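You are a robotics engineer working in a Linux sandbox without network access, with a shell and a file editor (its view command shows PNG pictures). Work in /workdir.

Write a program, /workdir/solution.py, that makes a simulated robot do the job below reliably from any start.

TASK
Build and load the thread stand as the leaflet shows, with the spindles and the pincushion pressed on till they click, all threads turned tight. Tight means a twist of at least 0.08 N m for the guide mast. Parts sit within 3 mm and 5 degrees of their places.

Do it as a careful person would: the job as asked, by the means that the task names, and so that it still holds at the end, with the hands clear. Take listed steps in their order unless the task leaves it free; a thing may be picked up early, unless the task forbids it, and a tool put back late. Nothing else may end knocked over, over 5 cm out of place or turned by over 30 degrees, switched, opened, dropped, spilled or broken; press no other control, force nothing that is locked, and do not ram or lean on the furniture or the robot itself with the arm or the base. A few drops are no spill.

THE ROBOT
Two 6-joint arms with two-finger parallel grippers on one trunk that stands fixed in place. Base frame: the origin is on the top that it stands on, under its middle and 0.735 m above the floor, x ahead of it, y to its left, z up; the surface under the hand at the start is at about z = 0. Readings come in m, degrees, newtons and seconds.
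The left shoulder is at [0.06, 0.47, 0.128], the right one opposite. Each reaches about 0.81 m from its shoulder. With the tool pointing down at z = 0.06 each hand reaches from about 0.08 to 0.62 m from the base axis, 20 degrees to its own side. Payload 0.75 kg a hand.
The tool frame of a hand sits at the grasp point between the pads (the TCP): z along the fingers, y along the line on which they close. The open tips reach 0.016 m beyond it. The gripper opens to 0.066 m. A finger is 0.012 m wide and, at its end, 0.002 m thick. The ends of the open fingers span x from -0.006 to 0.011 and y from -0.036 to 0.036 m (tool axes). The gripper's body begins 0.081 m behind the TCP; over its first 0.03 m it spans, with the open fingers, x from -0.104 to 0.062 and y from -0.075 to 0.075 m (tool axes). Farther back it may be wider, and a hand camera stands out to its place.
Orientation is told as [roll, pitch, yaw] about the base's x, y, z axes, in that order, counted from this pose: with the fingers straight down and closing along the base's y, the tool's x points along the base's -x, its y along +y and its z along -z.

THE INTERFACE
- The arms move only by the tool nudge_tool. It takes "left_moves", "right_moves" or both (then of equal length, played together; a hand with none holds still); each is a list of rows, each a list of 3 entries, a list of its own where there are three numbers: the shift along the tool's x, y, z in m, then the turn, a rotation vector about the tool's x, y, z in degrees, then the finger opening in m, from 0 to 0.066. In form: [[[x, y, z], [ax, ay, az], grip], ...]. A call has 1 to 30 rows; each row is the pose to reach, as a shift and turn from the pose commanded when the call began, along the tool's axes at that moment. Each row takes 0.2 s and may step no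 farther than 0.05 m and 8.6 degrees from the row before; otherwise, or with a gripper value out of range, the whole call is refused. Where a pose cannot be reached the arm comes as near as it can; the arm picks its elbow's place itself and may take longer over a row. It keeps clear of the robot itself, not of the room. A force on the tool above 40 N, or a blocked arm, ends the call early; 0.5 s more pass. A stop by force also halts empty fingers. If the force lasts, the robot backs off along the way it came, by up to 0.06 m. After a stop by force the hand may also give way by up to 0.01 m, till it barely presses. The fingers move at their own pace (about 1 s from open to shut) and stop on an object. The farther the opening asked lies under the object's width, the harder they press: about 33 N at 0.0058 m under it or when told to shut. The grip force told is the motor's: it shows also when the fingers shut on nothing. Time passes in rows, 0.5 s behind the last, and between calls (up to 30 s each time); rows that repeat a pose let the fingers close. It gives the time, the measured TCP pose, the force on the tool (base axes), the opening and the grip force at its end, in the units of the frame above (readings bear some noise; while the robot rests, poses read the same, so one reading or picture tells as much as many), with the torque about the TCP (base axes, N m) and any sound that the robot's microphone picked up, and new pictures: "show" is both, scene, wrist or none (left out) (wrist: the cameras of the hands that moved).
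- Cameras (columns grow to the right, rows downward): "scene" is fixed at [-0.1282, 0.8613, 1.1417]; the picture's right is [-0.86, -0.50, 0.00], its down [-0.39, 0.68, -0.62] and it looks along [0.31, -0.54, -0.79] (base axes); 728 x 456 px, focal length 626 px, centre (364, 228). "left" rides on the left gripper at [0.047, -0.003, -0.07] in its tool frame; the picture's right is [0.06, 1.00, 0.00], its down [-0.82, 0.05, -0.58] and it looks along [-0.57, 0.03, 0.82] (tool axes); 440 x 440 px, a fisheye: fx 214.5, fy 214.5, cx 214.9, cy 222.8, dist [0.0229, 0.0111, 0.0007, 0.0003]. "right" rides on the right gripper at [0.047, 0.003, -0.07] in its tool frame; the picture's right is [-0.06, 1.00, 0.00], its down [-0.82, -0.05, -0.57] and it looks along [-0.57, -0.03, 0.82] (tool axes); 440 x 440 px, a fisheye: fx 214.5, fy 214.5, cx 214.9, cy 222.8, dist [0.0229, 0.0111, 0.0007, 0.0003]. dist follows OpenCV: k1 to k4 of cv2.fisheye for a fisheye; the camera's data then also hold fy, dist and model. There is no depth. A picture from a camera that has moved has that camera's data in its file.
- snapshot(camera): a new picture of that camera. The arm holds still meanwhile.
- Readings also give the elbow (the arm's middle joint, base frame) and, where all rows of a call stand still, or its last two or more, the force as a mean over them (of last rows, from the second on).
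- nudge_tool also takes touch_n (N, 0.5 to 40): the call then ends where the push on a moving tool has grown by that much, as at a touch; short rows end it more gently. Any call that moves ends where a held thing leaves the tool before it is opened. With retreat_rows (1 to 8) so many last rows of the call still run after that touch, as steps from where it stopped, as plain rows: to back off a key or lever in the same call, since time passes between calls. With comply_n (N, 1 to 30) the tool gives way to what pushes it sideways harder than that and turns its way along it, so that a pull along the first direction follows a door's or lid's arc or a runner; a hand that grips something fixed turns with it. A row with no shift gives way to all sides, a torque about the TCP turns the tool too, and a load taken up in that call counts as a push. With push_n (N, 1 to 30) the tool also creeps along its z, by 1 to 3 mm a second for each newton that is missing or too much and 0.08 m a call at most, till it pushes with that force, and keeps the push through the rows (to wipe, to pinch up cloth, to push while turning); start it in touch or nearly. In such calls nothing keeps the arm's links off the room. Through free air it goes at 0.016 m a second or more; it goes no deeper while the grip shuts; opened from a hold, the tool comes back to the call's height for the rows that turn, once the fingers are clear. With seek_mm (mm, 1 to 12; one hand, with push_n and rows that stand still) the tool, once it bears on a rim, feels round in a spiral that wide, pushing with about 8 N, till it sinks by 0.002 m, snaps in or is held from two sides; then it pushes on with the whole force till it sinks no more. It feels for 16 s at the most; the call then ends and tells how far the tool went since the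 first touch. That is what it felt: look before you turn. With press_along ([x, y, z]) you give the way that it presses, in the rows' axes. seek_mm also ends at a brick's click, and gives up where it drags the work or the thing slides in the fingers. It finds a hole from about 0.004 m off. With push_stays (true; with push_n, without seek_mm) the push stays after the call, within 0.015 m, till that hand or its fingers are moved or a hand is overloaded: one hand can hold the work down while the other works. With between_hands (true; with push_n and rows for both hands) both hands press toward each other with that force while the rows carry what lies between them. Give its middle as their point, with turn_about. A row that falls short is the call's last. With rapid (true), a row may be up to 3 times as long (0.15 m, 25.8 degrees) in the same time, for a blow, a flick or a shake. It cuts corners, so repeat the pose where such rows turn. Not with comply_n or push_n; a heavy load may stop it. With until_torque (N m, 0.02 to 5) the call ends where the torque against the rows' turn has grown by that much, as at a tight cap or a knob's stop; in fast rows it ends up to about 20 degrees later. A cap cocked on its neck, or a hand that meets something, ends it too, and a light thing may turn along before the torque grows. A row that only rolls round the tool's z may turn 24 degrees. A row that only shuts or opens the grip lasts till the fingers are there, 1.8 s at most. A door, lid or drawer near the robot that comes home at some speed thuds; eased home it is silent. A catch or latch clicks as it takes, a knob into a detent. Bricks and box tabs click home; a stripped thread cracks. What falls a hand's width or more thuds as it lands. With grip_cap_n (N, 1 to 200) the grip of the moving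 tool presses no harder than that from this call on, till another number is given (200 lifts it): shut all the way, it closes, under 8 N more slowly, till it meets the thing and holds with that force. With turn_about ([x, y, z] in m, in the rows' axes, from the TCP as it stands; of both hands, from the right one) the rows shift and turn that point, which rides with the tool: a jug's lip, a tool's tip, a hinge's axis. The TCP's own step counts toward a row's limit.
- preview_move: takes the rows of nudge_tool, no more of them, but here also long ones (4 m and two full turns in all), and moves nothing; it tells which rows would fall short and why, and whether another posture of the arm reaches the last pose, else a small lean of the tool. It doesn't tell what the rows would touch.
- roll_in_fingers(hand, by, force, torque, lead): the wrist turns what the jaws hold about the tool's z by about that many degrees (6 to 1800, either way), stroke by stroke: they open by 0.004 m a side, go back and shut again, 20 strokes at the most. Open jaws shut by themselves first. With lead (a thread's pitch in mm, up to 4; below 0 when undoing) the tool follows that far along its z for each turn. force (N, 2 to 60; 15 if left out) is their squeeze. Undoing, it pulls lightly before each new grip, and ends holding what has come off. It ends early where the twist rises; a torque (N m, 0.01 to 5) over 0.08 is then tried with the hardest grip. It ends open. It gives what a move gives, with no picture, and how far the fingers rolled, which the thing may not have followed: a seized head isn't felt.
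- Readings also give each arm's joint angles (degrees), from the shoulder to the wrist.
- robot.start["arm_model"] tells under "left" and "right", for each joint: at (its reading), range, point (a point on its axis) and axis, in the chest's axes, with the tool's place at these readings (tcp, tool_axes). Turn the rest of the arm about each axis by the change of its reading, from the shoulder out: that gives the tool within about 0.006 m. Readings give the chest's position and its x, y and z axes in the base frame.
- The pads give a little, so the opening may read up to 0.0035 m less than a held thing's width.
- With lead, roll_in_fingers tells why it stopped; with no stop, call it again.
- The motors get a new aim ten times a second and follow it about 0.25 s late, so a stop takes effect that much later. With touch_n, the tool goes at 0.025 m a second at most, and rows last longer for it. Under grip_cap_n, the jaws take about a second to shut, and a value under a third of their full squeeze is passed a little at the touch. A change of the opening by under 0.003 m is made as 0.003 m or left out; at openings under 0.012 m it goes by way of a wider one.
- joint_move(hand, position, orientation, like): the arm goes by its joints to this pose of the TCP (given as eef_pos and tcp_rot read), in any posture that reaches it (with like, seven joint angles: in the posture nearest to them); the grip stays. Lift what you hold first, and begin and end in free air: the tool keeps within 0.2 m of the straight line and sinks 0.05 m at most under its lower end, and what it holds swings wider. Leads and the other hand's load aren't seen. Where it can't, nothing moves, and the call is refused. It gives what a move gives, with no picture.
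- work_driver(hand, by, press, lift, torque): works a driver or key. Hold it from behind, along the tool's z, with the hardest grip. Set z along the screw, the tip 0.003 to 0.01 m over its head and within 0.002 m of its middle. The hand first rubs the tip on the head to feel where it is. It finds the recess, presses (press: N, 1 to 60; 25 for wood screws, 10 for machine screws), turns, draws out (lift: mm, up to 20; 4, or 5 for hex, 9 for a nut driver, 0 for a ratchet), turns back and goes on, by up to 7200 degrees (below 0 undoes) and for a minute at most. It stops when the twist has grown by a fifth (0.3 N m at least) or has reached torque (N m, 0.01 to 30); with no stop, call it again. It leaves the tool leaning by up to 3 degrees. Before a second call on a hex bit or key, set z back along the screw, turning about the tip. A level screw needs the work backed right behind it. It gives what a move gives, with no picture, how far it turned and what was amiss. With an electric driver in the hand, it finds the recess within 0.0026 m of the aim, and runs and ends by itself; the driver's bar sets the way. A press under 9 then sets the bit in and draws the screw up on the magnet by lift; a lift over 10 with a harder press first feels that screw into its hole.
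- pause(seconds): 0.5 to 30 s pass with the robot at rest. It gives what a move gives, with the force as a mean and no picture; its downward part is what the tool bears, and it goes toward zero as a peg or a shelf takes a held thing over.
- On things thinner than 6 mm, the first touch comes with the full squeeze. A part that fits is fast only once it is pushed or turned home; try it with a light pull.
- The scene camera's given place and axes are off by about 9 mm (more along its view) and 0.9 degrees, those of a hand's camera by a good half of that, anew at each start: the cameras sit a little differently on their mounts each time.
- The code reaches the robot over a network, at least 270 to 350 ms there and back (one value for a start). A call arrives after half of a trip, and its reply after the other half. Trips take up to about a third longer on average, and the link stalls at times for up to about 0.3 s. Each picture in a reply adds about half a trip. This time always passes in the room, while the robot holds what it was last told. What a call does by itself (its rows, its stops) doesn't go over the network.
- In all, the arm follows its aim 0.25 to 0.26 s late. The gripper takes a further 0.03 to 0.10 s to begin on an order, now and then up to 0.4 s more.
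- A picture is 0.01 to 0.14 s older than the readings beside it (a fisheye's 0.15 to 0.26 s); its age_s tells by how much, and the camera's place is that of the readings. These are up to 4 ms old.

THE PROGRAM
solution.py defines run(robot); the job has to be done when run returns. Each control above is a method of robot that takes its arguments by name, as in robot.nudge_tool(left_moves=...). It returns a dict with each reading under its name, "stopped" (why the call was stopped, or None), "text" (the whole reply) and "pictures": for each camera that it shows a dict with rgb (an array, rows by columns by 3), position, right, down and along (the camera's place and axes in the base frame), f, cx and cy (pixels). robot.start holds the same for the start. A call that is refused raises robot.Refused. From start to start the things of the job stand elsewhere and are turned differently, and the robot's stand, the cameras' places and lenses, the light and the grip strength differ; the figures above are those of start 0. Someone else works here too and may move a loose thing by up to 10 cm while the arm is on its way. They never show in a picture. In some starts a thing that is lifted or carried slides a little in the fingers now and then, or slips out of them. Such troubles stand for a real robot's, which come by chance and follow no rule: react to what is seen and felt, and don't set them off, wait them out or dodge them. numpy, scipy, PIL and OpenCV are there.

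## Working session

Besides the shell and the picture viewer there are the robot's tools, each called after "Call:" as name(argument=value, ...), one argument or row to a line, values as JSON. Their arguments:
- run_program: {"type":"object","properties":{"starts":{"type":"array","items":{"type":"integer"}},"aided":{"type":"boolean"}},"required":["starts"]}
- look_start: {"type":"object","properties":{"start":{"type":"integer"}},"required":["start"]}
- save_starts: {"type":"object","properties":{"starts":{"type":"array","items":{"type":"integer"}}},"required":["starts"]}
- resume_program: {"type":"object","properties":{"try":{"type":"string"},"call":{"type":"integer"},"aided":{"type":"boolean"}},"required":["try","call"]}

Start 0 reads:
t: 0.0
left_eef_pos: [0.3374, 0.1026, 0.2611]
left_tcp_rot: [0.8, 0.5, -0.3]
left_ft_force: [0.2, -1.1, -0.5]
left_wrist_torque: [-0.04, -0.01, 0.01]
left_width: 0.0659
left_finger_force: 0.1
left_joint angles: [53.0, 23.6, 0.0, 50.5, -0.1, 106.8, 52.7]
left_elbow: [0.1649, 0.33, 0.3788]
right_eef_pos: [0.3257, -0.1348, 0.2217]
right_tcp_rot: [-0.7, 0.6, 0.2]
right_ft_force: [0.0, 0.1, -0.1]
right_wrist_torque: [0.0, -0.04, 0.02]
right_width: 0.0659
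right_finger_force: 0.0
right_joint angles: [51.6, 14.3, 0.0, 72.4, 0.1, 94.3, 51.3]
right_elbow: [0.1419, -0.3671, 0.4041]
chest position: [0.0001, 0.0001, 0.1281]
chest axes: [[1.0, 0.0, 0.0], [0.0, 1.0, 0.0], [0.0, 0.0, 1.0]]
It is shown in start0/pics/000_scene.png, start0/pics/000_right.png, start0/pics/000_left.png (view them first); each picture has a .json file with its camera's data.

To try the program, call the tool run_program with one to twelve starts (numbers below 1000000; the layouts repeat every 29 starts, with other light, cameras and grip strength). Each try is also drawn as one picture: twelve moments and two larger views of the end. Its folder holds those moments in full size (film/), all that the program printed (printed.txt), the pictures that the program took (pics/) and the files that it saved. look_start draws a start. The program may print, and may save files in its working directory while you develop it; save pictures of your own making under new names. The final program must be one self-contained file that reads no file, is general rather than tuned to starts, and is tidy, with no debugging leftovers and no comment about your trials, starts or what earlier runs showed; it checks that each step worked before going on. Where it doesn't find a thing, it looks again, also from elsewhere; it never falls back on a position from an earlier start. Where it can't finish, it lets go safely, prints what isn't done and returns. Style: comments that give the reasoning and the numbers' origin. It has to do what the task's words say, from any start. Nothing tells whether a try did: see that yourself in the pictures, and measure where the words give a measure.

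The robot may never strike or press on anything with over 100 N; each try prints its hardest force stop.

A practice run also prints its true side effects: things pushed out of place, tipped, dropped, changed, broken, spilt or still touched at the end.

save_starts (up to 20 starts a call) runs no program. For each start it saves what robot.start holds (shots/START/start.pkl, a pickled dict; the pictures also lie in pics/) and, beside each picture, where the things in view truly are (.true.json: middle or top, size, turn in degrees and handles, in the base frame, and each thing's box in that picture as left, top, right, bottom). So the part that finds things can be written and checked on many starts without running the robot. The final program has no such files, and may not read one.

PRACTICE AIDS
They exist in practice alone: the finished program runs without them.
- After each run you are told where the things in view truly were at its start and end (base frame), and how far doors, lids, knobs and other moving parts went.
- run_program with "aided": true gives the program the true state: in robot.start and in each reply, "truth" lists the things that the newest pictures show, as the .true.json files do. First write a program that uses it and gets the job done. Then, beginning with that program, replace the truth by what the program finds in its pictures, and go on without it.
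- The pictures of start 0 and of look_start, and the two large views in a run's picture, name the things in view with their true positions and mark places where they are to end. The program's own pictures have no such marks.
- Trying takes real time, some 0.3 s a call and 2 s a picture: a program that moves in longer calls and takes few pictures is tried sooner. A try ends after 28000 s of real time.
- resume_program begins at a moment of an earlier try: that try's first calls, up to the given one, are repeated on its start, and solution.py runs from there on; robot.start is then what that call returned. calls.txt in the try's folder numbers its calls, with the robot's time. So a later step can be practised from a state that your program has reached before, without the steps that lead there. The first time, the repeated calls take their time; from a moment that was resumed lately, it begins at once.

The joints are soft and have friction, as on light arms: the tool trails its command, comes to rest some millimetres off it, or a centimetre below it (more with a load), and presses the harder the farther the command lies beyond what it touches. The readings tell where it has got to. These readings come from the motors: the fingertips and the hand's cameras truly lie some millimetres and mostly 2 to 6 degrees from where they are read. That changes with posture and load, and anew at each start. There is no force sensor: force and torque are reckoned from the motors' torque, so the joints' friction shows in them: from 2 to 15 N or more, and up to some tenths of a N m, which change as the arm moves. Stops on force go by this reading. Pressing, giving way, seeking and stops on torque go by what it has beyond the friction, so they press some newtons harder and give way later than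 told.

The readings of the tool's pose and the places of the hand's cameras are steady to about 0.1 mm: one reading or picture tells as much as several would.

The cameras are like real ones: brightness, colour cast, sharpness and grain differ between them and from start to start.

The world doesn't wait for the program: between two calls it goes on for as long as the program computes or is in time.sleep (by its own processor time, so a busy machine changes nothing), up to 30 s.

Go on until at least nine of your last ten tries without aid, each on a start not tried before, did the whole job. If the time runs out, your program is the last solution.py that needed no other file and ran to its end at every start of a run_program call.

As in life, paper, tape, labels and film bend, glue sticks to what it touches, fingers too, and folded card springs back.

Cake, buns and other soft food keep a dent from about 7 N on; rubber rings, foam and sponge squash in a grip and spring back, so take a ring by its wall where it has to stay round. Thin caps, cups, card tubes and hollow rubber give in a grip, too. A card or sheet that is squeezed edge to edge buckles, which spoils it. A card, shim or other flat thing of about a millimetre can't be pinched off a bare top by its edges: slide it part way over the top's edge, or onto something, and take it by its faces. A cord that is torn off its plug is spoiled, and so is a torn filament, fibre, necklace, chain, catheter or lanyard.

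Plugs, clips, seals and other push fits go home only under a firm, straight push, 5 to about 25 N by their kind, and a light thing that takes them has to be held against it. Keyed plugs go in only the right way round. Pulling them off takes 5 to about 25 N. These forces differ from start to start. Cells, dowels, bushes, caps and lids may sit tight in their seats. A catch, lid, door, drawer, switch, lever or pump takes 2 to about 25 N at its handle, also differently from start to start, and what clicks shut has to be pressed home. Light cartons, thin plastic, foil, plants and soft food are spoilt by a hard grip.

```bash
cd /workdir; ls -laR . | head -50; cat start0/pics/*.json; nproc; free -g; python3 -c "import cv2, scipy, numpy; print(cv2.__version__, scipy.__version__, numpy.__version__)"
```

```text
.:
total 16
drwxr-xr-x  4 agent agent 4096 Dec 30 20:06 .
drwxr-xr-x 22 root  root  4096 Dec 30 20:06 ..
drwxr-xr-x  2 agent agent 4096 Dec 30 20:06 pics
drwxr-xr-x  3 agent agent 4096 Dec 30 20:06 start0

./pics:
total 8
drwxr-xr-x 2 agent agent 4096 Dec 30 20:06 .
drwxr-xr-x 4 agent agent 4096 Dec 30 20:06 ..

./start0:
total 12
drwxr-xr-x 3 agent agent 4096 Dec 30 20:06 .
drwxr-xr-x 4 agent agent 4096 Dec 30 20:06 ..
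drwxr-xr-x 2 agent agent 4096 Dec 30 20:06 pics

./start0/pics:
total 1096
drwxr-xr-x 2 agent agent   4096 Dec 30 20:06 .
drwxr-xr-x 3 agent agent   4096 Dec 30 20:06 ..
-rw-r--r-- 1 agent agent    271 Jan  1  1970 000_left.json
-rw-r--r-- 1 agent agent 302230 Jan  1  1970 000_left.png
-rw-r--r-- 1 agent agent    275 Jan  1  1970 000_right.json
-rw-r--r-- 1 agent agent 264699 Jan  1  1970 000_right.png
-rw-r--r-- 1 agent agent    199 Jan  1  1970 000_scene.json
-rw-r--r-- 1 agent agent 530546 Jan  1  1970 000_scene.png
{"position": [0.2897, 0.099, 0.3307], "right": [-0.0565, 0.9983, 0.015], "down": [0.8201, 0.0378, 0.5711], "along": [0.5696, 0.0445, -0.8208], "f": 214.5, "cx": 214.9, "cy": 222.8, "fy": 214.5, "dist": [0.0229, 0.0111, 0.0007, 0.0003], "model": "fisheye", "age_s": 0.217}{"position": [0.2799, -0.132, 0.2914], "right": [0.0543, 0.9985, -0.0121], "down": [0.8217, -0.0378, 0.5687], "along": [0.5674, -0.0409, -0.8224], "f": 214.5, "cx": 214.9, "cy": 222.8, "fy": 214.5, "dist": [0.0229, 0.0111, 0.0007, 0.0003], "model": "fisheye", "age_s": 0.191}{"position": [-0.1282, 0.8613, 1.1417], "right": [-0.8644, -0.5029, 0.0], "down": [-0.3947, 0.6785, -0.6195], "along": [0.3115, -0.5355, -0.785], "f": 626.4, "cx": 364.0, "cy": 228.0, "age_s": 0.046}2
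               total        used        free      shared  buff/cache   available
Mem:               3           0           3           0           0           3
Swap:              0           0           0
4.12.0 1.16.1 2.3.5
```

View /workdir/start0/pics/000_scene.png

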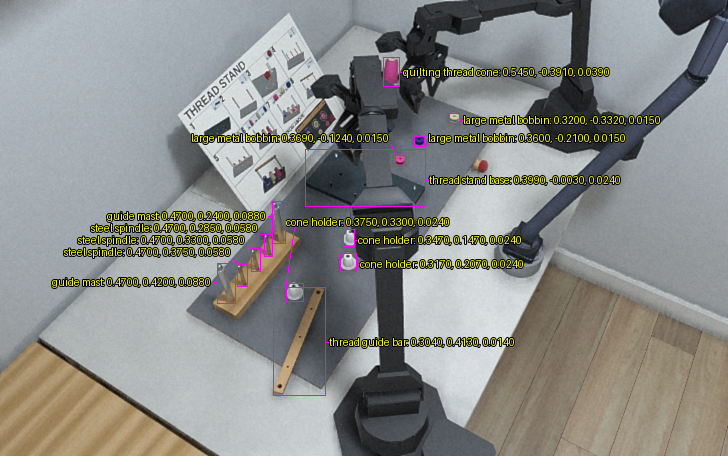

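View /workdir/start0/pics/000_right.png

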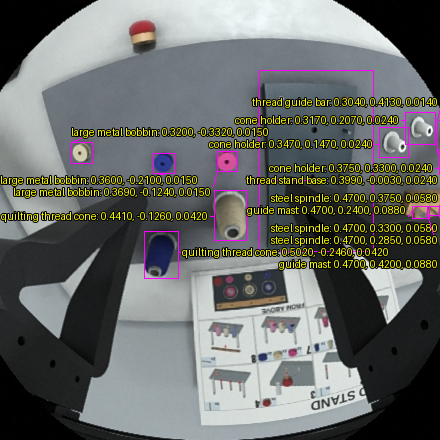

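View /workdir/start0/pics/000_left.png

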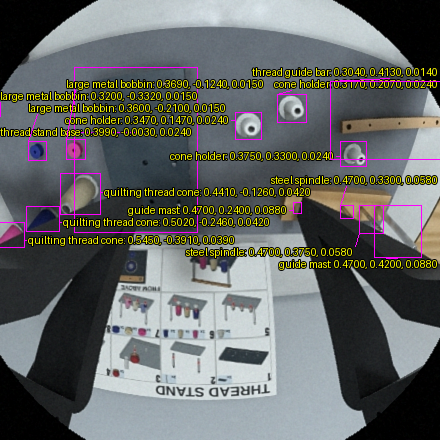

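Call:
save_starts(
  starts=[0,1,2,3,4,5,6,7,8,9,10,11,12,13,14,15,16,17,18,19],
)

```text
shots/0: start.pkl, pics/000_scene.true.json, pics/000_right.true.json, pics/000_left.true.json
shots/1: start.pkl, pics/000_scene.true.json, pics/000_right.true.json, pics/000_left.true.json
shots/2: start.pkl, pics/000_scene.true.json, pics/000_right.true.json, pics/000_left.true.json
shots/3: start.pkl, pics/000_scene.true.json, pics/000_right.true.json, pics/000_left.true.json
shots/4: start.pkl, pics/000_scene.true.json, pics/000_right.true.json, pics/000_left.true.json
shots/5: start.pkl, pics/000_scene.true.json, pics/000_right.true.json, pics/000_left.true.json
shots/6: start.pkl, pics/000_scene.true.json, pics/000_right.true.json, pics/000_left.true.json
shots/7: start.pkl, pics/000_scene.true.json, pics/000_right.true.json, pics/000_left.true.json
shots/8: start.pkl, pics/000_scene.true.json, pics/000_right.true.json, pics/000_left.true.json
shots/9: start.pkl, pics/000_scene.true.json, pics/000_right.true.json, pics/000_left.true.json
shots/10: start.pkl, pics/000_scene.true.json, pics/000_right.true.json, pics/000_left.true.json
shots/11: start.pkl, pics/000_scene.true.json, pics/000_right.true.json, pics/000_left.true.json
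shots/12: start.pkl, pics/000_scene.true.json, pics/000_right.true.json, pics/000_left.true.json
shots/13: start.pkl, pics/000_scene.true.json, pics/000_right.true.json, pics/000_left.true.json
shots/14: start.pkl, pics/000_scene.true.json, pics/000_right.true.json, pics/000_left.true.json
shots/15: start.pkl, pics/000_scene.true.json, pics/000_right.true.json, pics/000_left.true.json
shots/16: start.pkl, pics/000_scene.true.json, pics/000_right.true.json, pics/000_left.true.json
shots/17: start.pkl, pics/000_scene.true.json, pics/000_right.true.json, pics/000_left.true.json
shots/18: start.pkl, pics/000_scene.true.json, pics/000_right.true.json, pics/000_left.true.json
shots/19: start.pkl, pics/000_scene.true.json, pics/000_right.true.json, pics/000_left.true.json
```

Call:
look_start(
  start=1,
)

```text
t: 0.0
left_eef_pos: [0.3188, 0.1511, 0.2219]
left_tcp_rot: [0.7, 0.5, -0.2]
left_ft_force: [-0.5, -0.1, -0.1]
left_wrist_torque: [0.0, -0.02, 0.01]
left_width: 0.066
left_finger_force: 0.0
left_joint angles: [50.9, 10.7, 0.0, 77.4, 0.0, 92.8, 50.7]
left_elbow: [0.1321, 0.3808, 0.412]
right_eef_pos: [0.3373, -0.1038, 0.252]
right_tcp_rot: [-0.8, 0.6, 0.3]
right_ft_force: [-0.4, 0.7, 0.4]
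right_wrist_torque: [0.01, -0.04, -0.02]
right_width: 0.066
right_finger_force: 0.1
right_joint angles: [52.8, 22.8, 0.0, 53.7, 0.1, 104.6, 52.5]
right_elbow: [0.1631, -0.3341, 0.3819]
chest position: [0.0, -0.0001, 0.128]
chest axes: [[1.0, 0.0004, 0.0], [-0.0004, 1.0, 0.0], [0.0, 0.0, 1.0]]
pictures: runs/002_start1/pics/000_scene.png, runs/002_start1/pics/000_right.png, runs/002_start1/pics/000_left.png
```

```bash
cd /workdir; ls shots/0 shots/0/pics; cat shots/0/pics/000_scene.true.json; echo; cat shots/0/pics/000_right.true.json | head -c 3000; python3 -c "
import pickle
d=pickle.load(open('shots/0/start.pkl','rb'))
for k,v in d.items():
    if k=='pictures':
        for c,p in v.items(): print(c,{a:(b if a!='rgb' else b.shape) for a,b in p.items()})
    else: print(k,v)
"
```

```text
shots/0:
pics
start.pkl

shots/0/pics:
000_left.json
000_left.png
000_left.true.json
000_right.json
000_right.png
000_right.true.json
000_scene.json
000_scene.png
000_scene.true.json
{"time_s": 0.0, "things": [{"name": "thread stand base", "centre": [0.399, -0.003, 0.024], "size": [0.26, 0.13, 0.03], "yaw": -179.0, "tilt": 0, "foot_top_z": [0.009, 0.039], "box": [305, 149, 425, 206]}, {"name": "cone holder", "centre": [0.347, 0.147, 0.024], "size": [0.036, 0.036, 0.03], "yaw": -18.0, "tilt": 0, "foot_top_z": [0.009, 0.039], "box": [343, 229, 354, 246]}, {"name": "quilting thread cone", "centre": [0.502, -0.246, 0.042], "size": [0.05, 0.05, 0.066], "yaw": -2.0, "tilt": 0, "foot_top_z": [0.009, 0.075]}, {"name": "large metal bobbin", "centre": [0.36, -0.21, 0.015], "size": [0.025, 0.025, 0.011], "yaw": 90.0, "tilt": 0, "foot_top_z": [0.009, 0.02], "box": [414, 136, 424, 146]}, {"name": "cone holder", "centre": [0.375, 0.33, 0.024], "size": [0.036, 0.036, 0.03], "yaw": 90.0, "tilt": 0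, "foot_top_z": [0.009, 0.039], "box": [286, 283, 303, 301]}, {"name": "quilting thread cone", "centre": [0.441, -0.126, 0.042], "size": [0.05, 0.05, 0.066], "yaw": 126.0, "tilt": 0, "foot_top_z": [0.009, 0.075]}, {"name": "large metal bobbin", "centre": [0.32, -0.332, 0.015], "size": [0.025, 0.025, 0.011], "yaw": 13.0, "tilt": 0, "foot_top_z": [0.009, 0.02], "box": [449, 113, 459, 123]}, {"name": "cone holder", "centre": [0.317, 0.207, 0.024], "size": [0.036, 0.036, 0.03], "yaw": 81.0, "tilt": 0, "foot_top_z": [0.009, 0.039], "box": [340, 253, 356, 271]}, {"name": "quilting thread cone", "centre": [0.545, -0.391, 0.039], "size": [0.05, 0.05, 0.066], "yaw": -48.0, "tilt": 18, "foot_top_z": [-0.003, 0.08], "box": [383, 57, 399, 86]}, {"name": "large metal bobbin", "centre": [0.369, -0.124, 0.015], "size": [0.025, 0.025, 0.011], "yaw": 166.0, "tilt": 0, "foot_top_z": [0.009, 0.02], "box": [395, 155, 405, 165]}, {"name": "thread guide bar", "centre": [0.304, 0.413, 0.014], "size": [0.244, 0.02, 0.009], "yaw": -76.0, "tilt": 0, "foot_top_z": [0.009, 0.018], "box": [273, 287, 325, 395]}, {"name": "steel spindle", "centre": [0.47, 0.375, 0.058], "size": [0.008, 0.008, 0.09], "yaw": 90.0, "tilt": 0, "foot_top_z": [0.013, 0.103], "box": [237, 264, 247, 286]}, {"name": "steel spindle", "centre": [0.47, 0.33, 0.058], "size": [0.008, 0.008, 0.09], "yaw": 90.0, "tilt": 0, "foot_top_z": [0.013, 0.103], "box": [251, 248, 260, 271]}, {"name": "steel spindle", "centre": [0.47, 0.285, 0.058], "size": [0.008, 0.008, 0.09], "yaw": 90.0, "tilt": 0, "foot_top_z": [0.013, 0.103], "box": [264, 234, 272, 256]}, {"name": "guide mast", "centre": [0.47, 0.42, 0.088], "size": [0.014, 0.014, 0.149], "yaw": 90.0, "tilt": 0, "foot_top_z": [0.013, 0.162], "box": [217, 263, 235, 303]}, {"name": "guide mast",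 "centre": [0.47, 0.24, 0.088], "size": [0.014, 0.014, 0.149], "yaw": 90.0, "tilt": 0, "foot_top_z": [0.013, 0.162], "box": [272, 201, 285, 243]}]}
{"time_s": 0.0, "things": [{"name": "thread stand base", "centre": [0.399, -0.003, 0.024], "size": [0.26, 0.13, 0.03], "yaw": -179.0, "tilt": 0, "foot_top_z": [0.009, 0.039], "box": [259, 70, 373, 251]}, {"name": "cone holder", "centre": [0.347, 0.147, 0.024], "size": [0.036, 0.036, 0.03], "yaw": -18.0, "tilt": 0, "foot_top_z": [0.009, 0.039], "box": [379, 127, 408, 157]}, {"name": "quilting thread cone", "centre": [0.502, -0.246, 0.042], "size": [0.05, 0.05, 0.066], "yaw": -2.0, "tilt": 0, "foot_top_z": [0.009, 0.075], "box": [144, 231, 178, 278]}, {"name": "large metal bobbin", "centre": [0.36, -0.21, 0.015], "size": [0.025, 0.025, 0.011], "yaw": 90.0, "tilt": 0, "foot_top_z": [0.009, 0.02], "box": [153, 153, 174, 173]}, {"name": "cone holder", "centre": [0.375, 0.33, 0.024], "size": [0.036, 0.036, 0.03], "yaw": 90.0, "tilt": 0, "foot_top_z": [0.009, 0.039], "box": [439, 149, 461, 174]}, {"name": "quilting thread cone", "centre": [0.441, -0.126, 0.042], "size": [0.05, 0.05, 0.066], "yaw": 126.0, "tilt": 0, "foot_top_z": [0.009, 0.075], "box": [214, 190, 246, 240]}, {"name": "large metal bobbin", "centre": [0.32, -0.332, 0.015], "size": [0.025, 0.025, 0.011], "yaw": 13.0, "tilt": 0, "foot_top_z": [0.009, 0.02], "box": [71, 142, 92, 163]}, {"name": "cone holder", "centre": [0.317, 0.207, 0.024], "size": [0.036, 0.036, 0.03], "yaw": 81.0, "tilt": 0, "foot_top_z": [0.009, 0.039], "box": [405, 112, 435, 144]}, {"name": "quilting thread cone", "centre": [0.545, -0.391, 0.039], "size": [0.05, 0.05, 0.066], "yaw": -48.0, "tilt": 18, "foot_top_z": [-0.003, 0.08]}, {"name": "large metal bobbin", "centre": [0.369, -0.124, 0.015], "size":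 [0.025, 0.025, 0.011], "yaw": 166.0, "tilt": 0, "foot_top_z": [0.009, 0.02], "box": [217, 151, 237, 171]}, {"name": "thread guide bar", "centre": [0.304, 0.413, 0.014], "size": [0.244, 0.02, 0.009], "yaw": -76.0, "tilt": 0, "foot_top_z": [0.009, 0.018], "box": [437, 120, 465, 153]}, {"name": "steel spindle", "centre": [0.47, 0.375, 0.058], "size": [0.008, 0.008, 0.09], "yaw": 90.0, "tilt": 0, "foot_top_z": [0.013, 0.103], "box": [449, 203, 470, 222]}, {"name": "steel spindle", "centre": [0.47, 0.33, 0.058], "size": [0.008, 0.008, 0.09], "yaw": 90.0, "tilt": 0, "foot_top_z": [0.013, 0.103], "box": [439, 205, 452, 213]}, {"name": "steel spindle", "centre": [0.47, 0.285, 0.058], "size": [0.008, 0.008, 0.09], "yaw": 90.0, "tilt": 0, "foot_top_z": [0.013, 0.103], "box": [427, 206, 440, 215]}, {"name": "guide mast", "centre": [0.47, 0.42, 0.088], "size": [0.014, 0.014, 0.149], "yaw": 90.0, "tilt": 0, "foot_top_z": [0.013, 0.162], "box": [458, 201, 470, 215]}, {"name": "guide mast", "centre": [0.47, 0.24, 0.088], "size": [0.014, 0.014, 0.149], "yaw": 90.0, "tilt": 0, "foot_top_z": [0.013, 0.162], "box": [412, 206, 429, 218]}]}stopped None
text t: 0.0
left_eef_pos: [0.3374, 0.1026, 0.2611]
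left_tcp_rot: [0.8, 0.5, -0.3]
left_ft_force: [0.2, -1.1, -0.5]
left_wrist_torque: [-0.04, -0.01, 0.01]
left_width: 0.0659
left_finger_force: 0.1
left_joint angles: [53.0, 23.6, 0.0, 50.5, -0.1, 106.8, 52.7]
left_elbow: [0.1649, 0.33, 0.3788]
right_eef_pos: [0.3257, -0.1348, 0.2217]
right_tcp_rot: [-0.7, 0.6, 0.2]
right_ft_force: [0.0, 0.1, -0.1]
right_wrist_torque: [0.0, -0.04, 0.02]
right_width: 0.0659
right_finger_force: 0.0
right_joint angles: [51.6, 14.3, 0.0, 72.4, 0.1, 94.3, 51.3]
right_elbow: [0.1419, -0.3671, 0.4041]
chest position: [0.0001, 0.0001, 0.1281]
chest axes: [[1.0, 0.0, 0.0], [0.0, 1.0, 0.0], [0.0, 0.0, 1.0]]
t 0.0
left_eef_pos [0.3374, 0.1026, 0.2611]
left_tcp_rot [0.8, 0.5, -0.3]
left_ft_force [0.2, -1.1, -0.5]
left_wrist_torque [-0.04, -0.01, 0.01]
left_width 0.0659
left_finger_force 0.1
left_joint angles [53.0, 23.6, 0.0, 50.5, -0.1, 106.8, 52.7]
left_elbow [0.1649, 0.33, 0.3788]
right_eef_pos [0.3257, -0.1348, 0.2217]
right_tcp_rot [-0.7, 0.6, 0.2]
right_ft_force [0.0, 0.1, -0.1]
right_wrist_torque [0.0, -0.04, 0.02]
right_width 0.0659
right_finger_force 0.0
right_joint angles [51.6, 14.3, 0.0, 72.4, 0.1, 94.3, 51.3]
right_elbow [0.1419, -0.3671, 0.4041]
chest position [0.0001, 0.0001, 0.1281]
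chest axes [[1.0, 0.0, 0.0], [0.0, 1.0, 0.0], [0.0, 0.0, 1.0]]
scene {'position': array([-0.1282,  0.8613,  1.1417]), 'right': array([-0.8644, -0.5029,  0.    ]), 'down': array([-0.3947,  0.6785, -0.6195]), 'along': array([ 0.3115, -0.5355, -0.785 ]), 'f': 626.4, 'cx': 364.0, 'cy': 228.0, 'age_s': 0.046, 'rgb': (456, 728, 3)}
right {'position': array([ 0.2799, -0.132 ,  0.2914]), 'right': array([ 0.0543,  0.9985, -0.0121]), 'down': array([ 0.8217, -0.0378,  0.5687]), 'along': array([ 0.5674, -0.0409, -0.8224]), 'f': 214.5, 'cx': 214.9, 'cy': 222.8, 'fy': 214.5, 'dist': array([0.0229, 0.0111, 0.0007, 0.0003]), 'model': 'fisheye', 'age_s': 0.191, 'rgb': (440, 440, 3)}
left {'position': array([0.2897, 0.099 , 0.3307]), 'right': array([-0.0565,  0.9983,  0.015 ]), 'down': array([0.8201, 0.0378, 0.5711]), 'along': array([ 0.5696,  0.0445, -0.8208]), 'f': 214.5, 'cx': 214.9, 'cy': 222.8, 'fy': 214.5, 'dist': array([0.0229, 0.0111, 0.0007, 0.0003]), 'model': 'fisheye', 'age_s': 0.217, 'rgb': (440, 440, 3)}
arm_model {'left': {'at': [52.99, 23.65, 0.0, 50.51, -0.08, 106.79, 52.66], 'range': [[-175.0, 175.0], [-104.0, 70.0], [0.0, 0.0], [2.0, 178.0], [-175.0, 175.0], [-105.0, 126.0], [-175.0, 175.0]], 'point': [[0.06, 0.47, -0.048], [0.06, 0.47, 0.0], [0.06, 0.47, 0.0], [0.1653, 0.3304, 0.251], [0.2811, 0.1767, 0.3056], [0.339, 0.0999, 0.3329], [0.338, 0.1014, 0.2281]], 'axis': [[0.0, 0.0, -1.0], [0.7986, 0.6019, 0.0], [0.0, 0.0, 0.0], [0.7986, 0.6019, 0.0], [-0.579, 0.7683, -0.273], [0.7983, 0.6022, 0.0014], [0.0089, -0.0141, 0.9999]], 'slides': [False, False, False, False, False, False, False], 'tcp': [0.3373, 0.1027, 0.1331], 'tool_axes': [[-1.0, 0.0046, 0.0082], [0.0047, 0.9999, 0.0141], [-0.0081, 0.0141, -0.9999]]}, 'right': {'at': [51.56, 14.26, 0.0, 72.42, 0.07, 94.29, 51.28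], 'range': [[-175.0, 175.0], [-104.0, 70.0], [0.0, 0.0], [2.0, 178.0], [-175.0, 175.0], [-105.0, 126.0], [-175.0, 175.0]], 'point': [[0.06, -0.47, -0.048], [0.06, -0.47, 0.0], [0.06, -0.47, 0.0], [0.1418, -0.3669, 0.2761], [0.266, -0.2106, 0.2877], [0.328, -0.1324, 0.2935], [0.3268, -0.1337, 0.1888]], 'axis': [[0.0, 0.0, 1.0], [-0.7832, 0.6218, 0.0], [0.0, 0.0, 0.0], [-0.7832, 0.6218, 0.0], [0.6207, 0.7819, 0.0579], [-0.7833, 0.6217, 0.0012], [-0.0114, -0.0125, -0.9999]], 'slides': [False, False, False, False, False, False, False], 'tcp': [0.3258, -0.1349, 0.0938], 'tool_axes': [[-0.9999, -0.004, 0.0107], [-0.0042, 0.9999, -0.0124], [-0.0106, -0.0125, -0.9999]]}}
```

View /workdir/runs/002_start1/pics/000_scene.png

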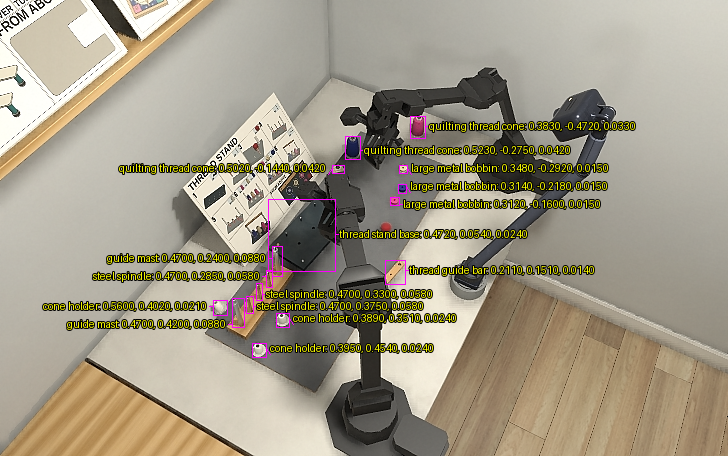

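```bash
cd /workdir; cat > tools_sum.py <<'E'
import json,glob,sys
for s in range(20):
    allt={}
    for c in ['scene','left','right']:
        for t in json.load(open(f'shots/{s}/pics/000_{c}.true.json'))['things']:
            allt[(t['name'],tuple(t['centre']))]=t
    print('---',s,len(allt))
    for k,t in sorted(allt.items()):
        print('  ',t['name'],t['centre'],t['size'],t['yaw'],t['tilt'],{a:b for a,b in t.items() if a not in('name','centre','size','yaw','tilt','box')})
E
python3 tools_sum.py | head -80
```

```text
--- 0 16
   cone holder [0.317, 0.207, 0.024] [0.036, 0.036, 0.03] 81.0 0 {'foot_top_z': [0.009, 0.039]}
   cone holder [0.347, 0.147, 0.024] [0.036, 0.036, 0.03] -18.0 0 {'foot_top_z': [0.009, 0.039]}
   cone holder [0.375, 0.33, 0.024] [0.036, 0.036, 0.03] 90.0 0 {'foot_top_z': [0.009, 0.039]}
   guide mast [0.47, 0.24, 0.088] [0.014, 0.014, 0.149] 90.0 0 {'foot_top_z': [0.013, 0.162]}
   guide mast [0.47, 0.42, 0.088] [0.014, 0.014, 0.149] 90.0 0 {'foot_top_z': [0.013, 0.162]}
   large metal bobbin [0.32, -0.332, 0.015] [0.025, 0.025, 0.011] 13.0 0 {'foot_top_z': [0.009, 0.02]}
   large metal bobbin [0.36, -0.21, 0.015] [0.025, 0.025, 0.011] 90.0 0 {'foot_top_z': [0.009, 0.02]}
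   large metal bobbin [0.369, -0.124, 0.015] [0.025, 0.025, 0.011] 166.0 0 {'foot_top_z': [0.009, 0.02]}
   quilting thread cone [0.441, -0.126, 0.042] [0.05, 0.05, 0.066] 126.0 0 {'foot_top_z': [0.009, 0.075]}
   quilting thread cone [0.502, -0.246, 0.042] [0.05, 0.05, 0.066] -2.0 0 {'foot_top_z': [0.009, 0.075]}
   quilting thread cone [0.545, -0.391, 0.039] [0.05, 0.05, 0.066] -48.0 18 {'foot_top_z': [-0.003, 0.08]}
   steel spindle [0.47, 0.285, 0.058] [0.008, 0.008, 0.09] 90.0 0 {'foot_top_z': [0.013, 0.103]}
   steel spindle [0.47, 0.33, 0.058] [0.008, 0.008, 0.09] 90.0 0 {'foot_top_z': [0.013, 0.103]}
   steel spindle [0.47, 0.375, 0.058] [0.008, 0.008, 0.09] 90.0 0 {'foot_top_z': [0.013, 0.103]}
   thread guide bar [0.304, 0.413, 0.014] [0.244, 0.02, 0.009] -76.0 0 {'foot_top_z': [0.009, 0.018]}
   thread stand base [0.399, -0.003, 0.024] [0.26, 0.13, 0.03] -179.0 0 {'foot_top_z': [0.009, 0.039]}
--- 1 16
   cone holder [0.389, 0.351, 0.024] [0.036, 0.036, 0.03] -32.0 0 {'foot_top_z': [0.009, 0.039]}
   cone holder [0.395, 0.454, 0.024] [0.036, 0.036, 0.03] -85.0 0 {'foot_top_z': [0.009, 0.039]}
   cone holder [0.56, 0.402, 0.021] [0.036, 0.036, 0.03] 169.0 24 {'foot_top_z': [-0.001, 0.043]}
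   guide mast [0.47, 0.24, 0.088] [0.014, 0.014, 0.149] 90.0 0 {'foot_top_z': [0.013, 0.162]}
   guide mast [0.47, 0.42, 0.088] [0.014, 0.014, 0.149] 90.0 0 {'foot_top_z': [0.013, 0.162]}
   large metal bobbin [0.312, -0.16, 0.015] [0.025, 0.025, 0.011] 162.0 0 {'foot_top_z': [0.009, 0.02]}
   large metal bobbin [0.314, -0.218, 0.015] [0.025, 0.025, 0.011] -43.0 0 {'foot_top_z': [0.009, 0.02]}
   large metal bobbin [0.348, -0.292, 0.015] [0.025, 0.025, 0.011] -85.0 0 {'foot_top_z': [0.009, 0.02]}
   quilting thread cone [0.383, -0.472, 0.033] [0.05, 0.05, 0.066] -101.0 0 {'foot_top_z': [0.0, 0.066]}
   quilting thread cone [0.502, -0.144, 0.042] [0.05, 0.05, 0.066] -80.0 0 {'foot_top_z': [0.009, 0.075]}
   quilting thread cone [0.523, -0.275, 0.042] [0.05, 0.05, 0.066] -44.0 0 {'foot_top_z': [0.009, 0.075]}
   steel spindle [0.47, 0.285, 0.058] [0.008, 0.008, 0.09] 90.0 0 {'foot_top_z': [0.013, 0.103]}
   steel spindle [0.47, 0.33, 0.058] [0.008, 0.008, 0.09] 90.0 0 {'foot_top_z': [0.013, 0.103]}
   steel spindle [0.47, 0.375, 0.058] [0.008, 0.008, 0.09] 90.0 0 {'foot_top_z': [0.013, 0.103]}
   thread guide bar [0.211, 0.151, 0.014] [0.244, 0.02, 0.009] 81.0 0 {'foot_top_z': [0.009, 0.018]}
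   thread stand base [0.472, 0.054, 0.024] [0.26, 0.13, 0.03] 84.0 0 {'foot_top_z': [0.009, 0.039]}
--- 2 16
   cone holder [0.386, 0.349, 0.024] [0.036, 0.036, 0.03] -98.0 0 {'foot_top_z': [0.009, 0.039]}
   cone holder [0.561, 0.325, 0.021] [0.036, 0.036, 0.03] -84.0 23 {'foot_top_z': [-0.001, 0.042]}
   cone holder [0.564, 0.217, 0.02] [0.036, 0.036, 0.03] 114.0 20 {'foot_top_z': [-0.002, 0.042]}
   guide mast [0.47, 0.14, 0.088] [0.014, 0.014, 0.149] 90.0 0 {'foot_top_z': [0.013, 0.162]}
   guide mast [0.47, 0.32, 0.088] [0.014, 0.014, 0.149] 90.0 0 {'foot_top_z': [0.013, 0.162]}
   large metal bobbin [0.317, -0.305, 0.015] [0.025, 0.025, 0.011] -140.0 0 {'foot_top_z': [0.009, 0.02]}
   large metal bobbin [0.325, -0.438, 0.015] [0.025, 0.025, 0.011] -50.0 0 {'foot_top_z': [0.009, 0.02]}
   large metal bobbin [0.365, -0.135, 0.015] [0.025, 0.025, 0.011] 125.0 0 {'foot_top_z': [0.009, 0.02]}
   quilting thread cone [0.469, -0.494, 0.039] [0.05, 0.05, 0.066] -16.0 20 {'foot_top_z': [-0.002, 0.081]}
   quilting thread cone [0.51, -0.392, 0.042] [0.05, 0.05, 0.066] -32.0 0 {'foot_top_z': [0.009, 0.075]}
   quilting thread cone [0.515, -0.21, 0.042] [0.05, 0.05, 0.066] -145.0 0 {'foot_top_z': [0.009, 0.075]}
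   steel spindle [0.47, 0.185, 0.058] [0.008, 0.008, 0.09] 90.0 0 {'foot_top_z': [0.013, 0.103]}
   steel spindle [0.47, 0.23, 0.058] [0.008, 0.008, 0.09] 90.0 0 {'foot_top_z': [0.013, 0.103]}
   steel spindle [0.47, 0.275, 0.058] [0.008, 0.008, 0.09] 90.0 0 {'foot_top_z': [0.013, 0.103]}
   thread guide bar [0.25, 0.283, 0.014] [0.244, 0.02, 0.009] -46.0 0 {'foot_top_z': [0.009, 0.018]}
   thread stand base [0.381, 0.024, 0.024] [0.26, 0.13, 0.03] 178.0 0 {'foot_top_z': [0.009, 0.039]}
--- 3 16
   cone holder [0.342, 0.257, 0.024] [0.036, 0.036, 0.03] -73.0 0 {'foot_top_z': [0.009, 0.039]}
   cone holder [0.405, 0.416, 0.024] [0.036, 0.036, 0.03] 72.0 0 {'foot_top_z': [0.009, 0.039]}
   cone holder [0.531, 0.435, 0.024] [0.036, 0.036, 0.03] -178.0 0 {'foot_top_z': [0.009, 0.039]}
   guide mast [0.47, 0.24, 0.088] [0.014, 0.014, 0.149] 90.0 0 {'foot_top_z': [0.013, 0.162]}
   guide mast [0.47, 0.42, 0.088] [0.014, 0.014, 0.149] 90.0 0 {'foot_top_z': [0.013, 0.162]}
   large metal bobbin [0.327, -0.177, 0.015] [0.025, 0.025, 0.011] 62.0 0 {'foot_top_z': [0.009, 0.02]}
   large metal bobbin [0.358, -0.294, 0.015] [0.025, 0.025, 0.011] -152.0 0 {'foot_top_z': [0.009, 0.02]}
   large metal bobbin [0.359, -0.368, 0.015] [0.025, 0.025, 0.011] 177.0 0 {'foot_top_z': [0.009, 0.02]}
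   quilting thread cone [0.451, -0.47, 0.033] [0.05, 0.05, 0.066] 84.0 0 {'foot_top_z': [0.0, 0.066]}
   quilting thread cone [0.497, -0.316, 0.042] [0.05, 0.05, 0.066] 164.0 0 {'foot_top_z': [0.009, 0.075]}
   quilting thread cone [0.511, 0.086, 0.042] [0.05, 0.05, 0.066] 54.0 0 {'foot_top_z': [0.009, 0.075]}
   steel spindle [0.47, 0.285, 0.058] [0.008, 0.008, 0.09] 90.0 0 {'foot_top_z': [0.013, 0.103]}
   steel spindle [0.47, 0.33, 0.058] [0.008, 0.008, 0.09] 90.0 0 {'foot_top_z': [0.013, 0.103]}
   steel spindle [0.47, 0.375, 0.058] [0.008, 0.008, 0.09] 90.0 0 {'foot_top_z': [0.013, 0.103]}
   thread guide bar [0.249, 0.126, 0.014] [0.244, 0.02, 0.009] 105.0 0 {'foot_top_z': [0.009, 0.018]}
   thread stand base [0.38, 0.05, 0.024] [0.26, 0.13, 0.03] -90.0 0 {'foot_top_z': [0.009, 0.039]}
--- 4 16
   cone holder [0.368, 0.234, 0.024] [0.036, 0.036, 0.03] -155.0 0 {'foot_top_z': [0.009, 0.039]}
   cone holder [0.388, 0.336, 0.024] [0.036, 0.036, 0.03] -87.0 0 {'foot_top_z': [0.009, 0.039]}
   cone holder [0.436, 0.492, 0.02] [0.036, 0.036, 0.03] -64.0 22 {'foot_top_z': [-0.003, 0.043]}
   guide mast [0.47, 0.24, 0.088] [0.014, 0.014, 0.149] 90.0 0 {'foot_top_z': [0.013, 0.162]}
   guide mast [0.47, 0.42, 0.088] [0.014, 0.014, 0.149] 90.0 0 {'foot_top_z': [0.013, 0.162]}
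   large metal bobbin [0.321, -0.111, 0.015] [0.025, 0.025, 0.011] -1.0 0 {'foot_top_z': [0.009, 0.02]}
   large metal bobbin [0.347, -0.378, 0.015] [0.025, 0.025, 0.011] 7.0 0 {'foot_top_z': [0.009, 0.02]}
   large metal bobbin [0.348, -0.218, 0.015] [0.025, 0.025, 0.011] -172.0 0 {'foot_top_z': [0.009, 0.02]}
   quilting thread cone [0.432, -0.34, 0.042] [0.05, 0.05, 0.066] 3.0 0 {'foot_top_z': [0.009, 0.075]}
   quilting thread cone [0.446, -0.465, 0.033] [0.05, 0.05, 0.066] 110.0 0 {'foot_top_z': [0.0, 0.066]}
   quilting thread cone [0.494, -0.021, 0.042] [0.05, 0.05, 0.066] -147.0 0 {'foot_top_z': [0.009, 0.075]}Traceback (most recent call last):
  File "/workdir/tools_sum.py", line 9, in <module>
    print('  ',t['name'],t['centre'],t['size'],t['yaw'],t['tilt'],{a:b for a,b in t.items() if a not in('name','centre','size','yaw','tilt','box')})
    ~~~~~^^^^^^^^^^^^^^^^^^^^^^^^^^^^^^^^^^^^^^^^^^^^^^^^^^^^^^^^^^^^^^^^^^^^^^^^^^^^^^^^^^^^^^^^^^^^^^^^^^^^^^^^^^^^^^^^^^^^^^^^^^^^^^^^^^^^^^^^^^^
BrokenPipeError: [Errno 32] Broken pipe
```

```bash
cd /workdir; mkdir -p v; python3 -c "
import pickle,cv2,numpy as np
ims=[]
for s in range(12):
    d=pickle.load(open(f'shots/{s}/start.pkl','rb'))
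    ims.append(d['pictures']['scene']['rgb'][:, 40:640])
m=np.vstack([np.hstack(ims[i*3:i*3+3]) for i in range(4)])
cv2.imwrite('v/m.png',m[:,:,::-1])
"
```

```text
(no output)
```

View /workdir/v/m.png

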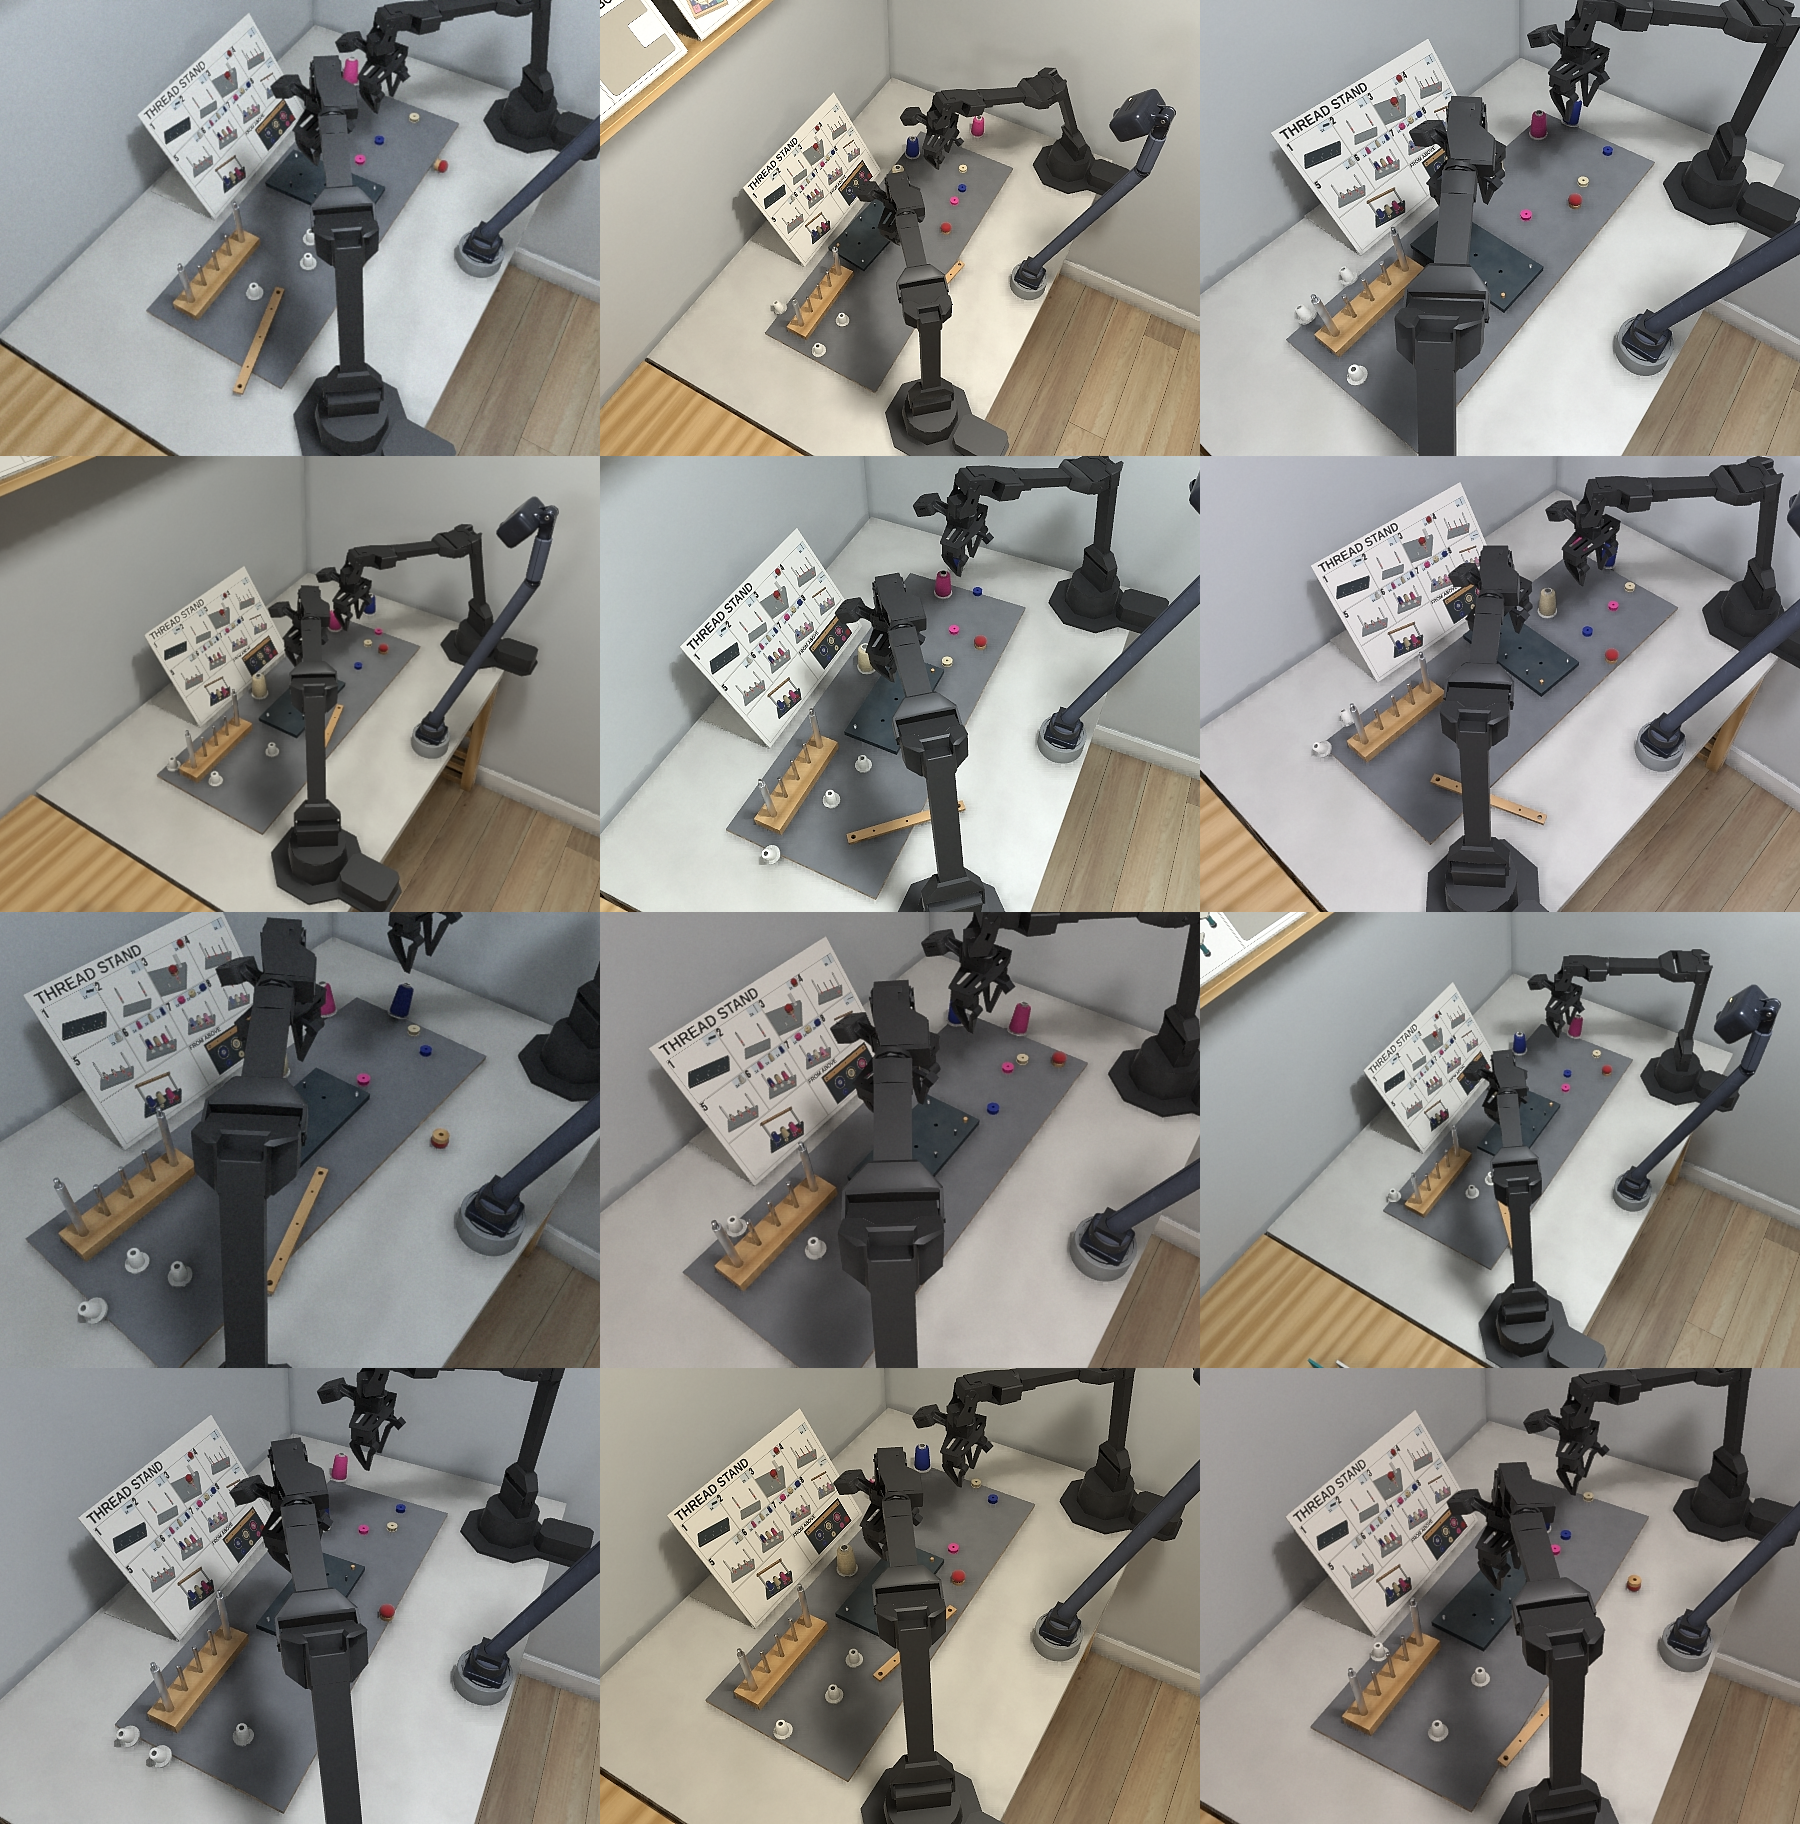

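Call:
save_starts(
  starts=[20,21,22,23,24,25,26,27,28,29,30,31,32,33,34,35,36,37,38,39],
)

```text
shots/20: start.pkl, pics/000_scene.true.json, pics/000_right.true.json, pics/000_left.true.json
shots/21: start.pkl, pics/000_scene.true.json, pics/000_right.true.json, pics/000_left.true.json
shots/22: start.pkl, pics/000_scene.true.json, pics/000_right.true.json, pics/000_left.true.json
shots/23: start.pkl, pics/000_scene.true.json, pics/000_right.true.json, pics/000_left.true.json
shots/24: start.pkl, pics/000_scene.true.json, pics/000_right.true.json, pics/000_left.true.json
shots/25: start.pkl, pics/000_scene.true.json, pics/000_right.true.json, pics/000_left.true.json
shots/26: start.pkl, pics/000_scene.true.json, pics/000_right.true.json, pics/000_left.true.json
shots/27: start.pkl, pics/000_scene.true.json, pics/000_right.true.json, pics/000_left.true.json
shots/28: start.pkl, pics/000_scene.true.json, pics/000_right.true.json, pics/000_left.true.json
shots/29: start.pkl, pics/000_scene.true.json, pics/000_right.true.json, pics/000_left.true.json
shots/30: start.pkl, pics/000_scene.true.json, pics/000_right.true.json, pics/000_left.true.json
shots/31: start.pkl, pics/000_scene.true.json, pics/000_right.true.json, pics/000_left.true.json
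shots/32: start.pkl, pics/000_scene.true.json, pics/000_right.true.json, pics/000_left.true.json
shots/33: start.pkl, pics/000_scene.true.json, pics/000_right.true.json, pics/000_left.true.json
shots/34: start.pkl, pics/000_scene.true.json, pics/000_right.true.json, pics/000_left.true.json
shots/35: start.pkl, pics/000_scene.true.json, pics/000_right.true.json, pics/000_left.true.json
shots/36: start.pkl, pics/000_scene.true.json, pics/000_right.true.json, pics/000_left.true.json
shots/37: start.pkl, pics/000_scene.true.json, pics/000_right.true.json, pics/000_left.true.json
shots/38: start.pkl, pics/000_scene.true.json, pics/000_right.true.json, pics/000_left.true.json
shots/39: start.pkl, pics/000_scene.true.json, pics/000_right.true.json, pics/000_left.true.json
```

```bash
cd /workdir; python3 -c "
import pickle,cv2,numpy as np
d=pickle.load(open(f'shots/6/start.pkl','rb'))
im=d['pictures']['scene']['rgb'][0:260, 50:330]
a=cv2.resize(im,None,fx=4,fy=4,interpolation=cv2.INTER_CUBIC)
cv2.imwrite('v/m.png',a[:,:,::-1])
d=pickle.load(open(f'shots/0/start.pkl','rb'))
im=d['pictures']['right']['rgb'][::-1,::-1]
a=cv2.resize(im,None,fx=3,fy=3,interpolation=cv2.INTER_CUBIC)
cv2.imwrite('v/m2.png',a[:,:,::-1])
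"
```

```text
(no output)
```

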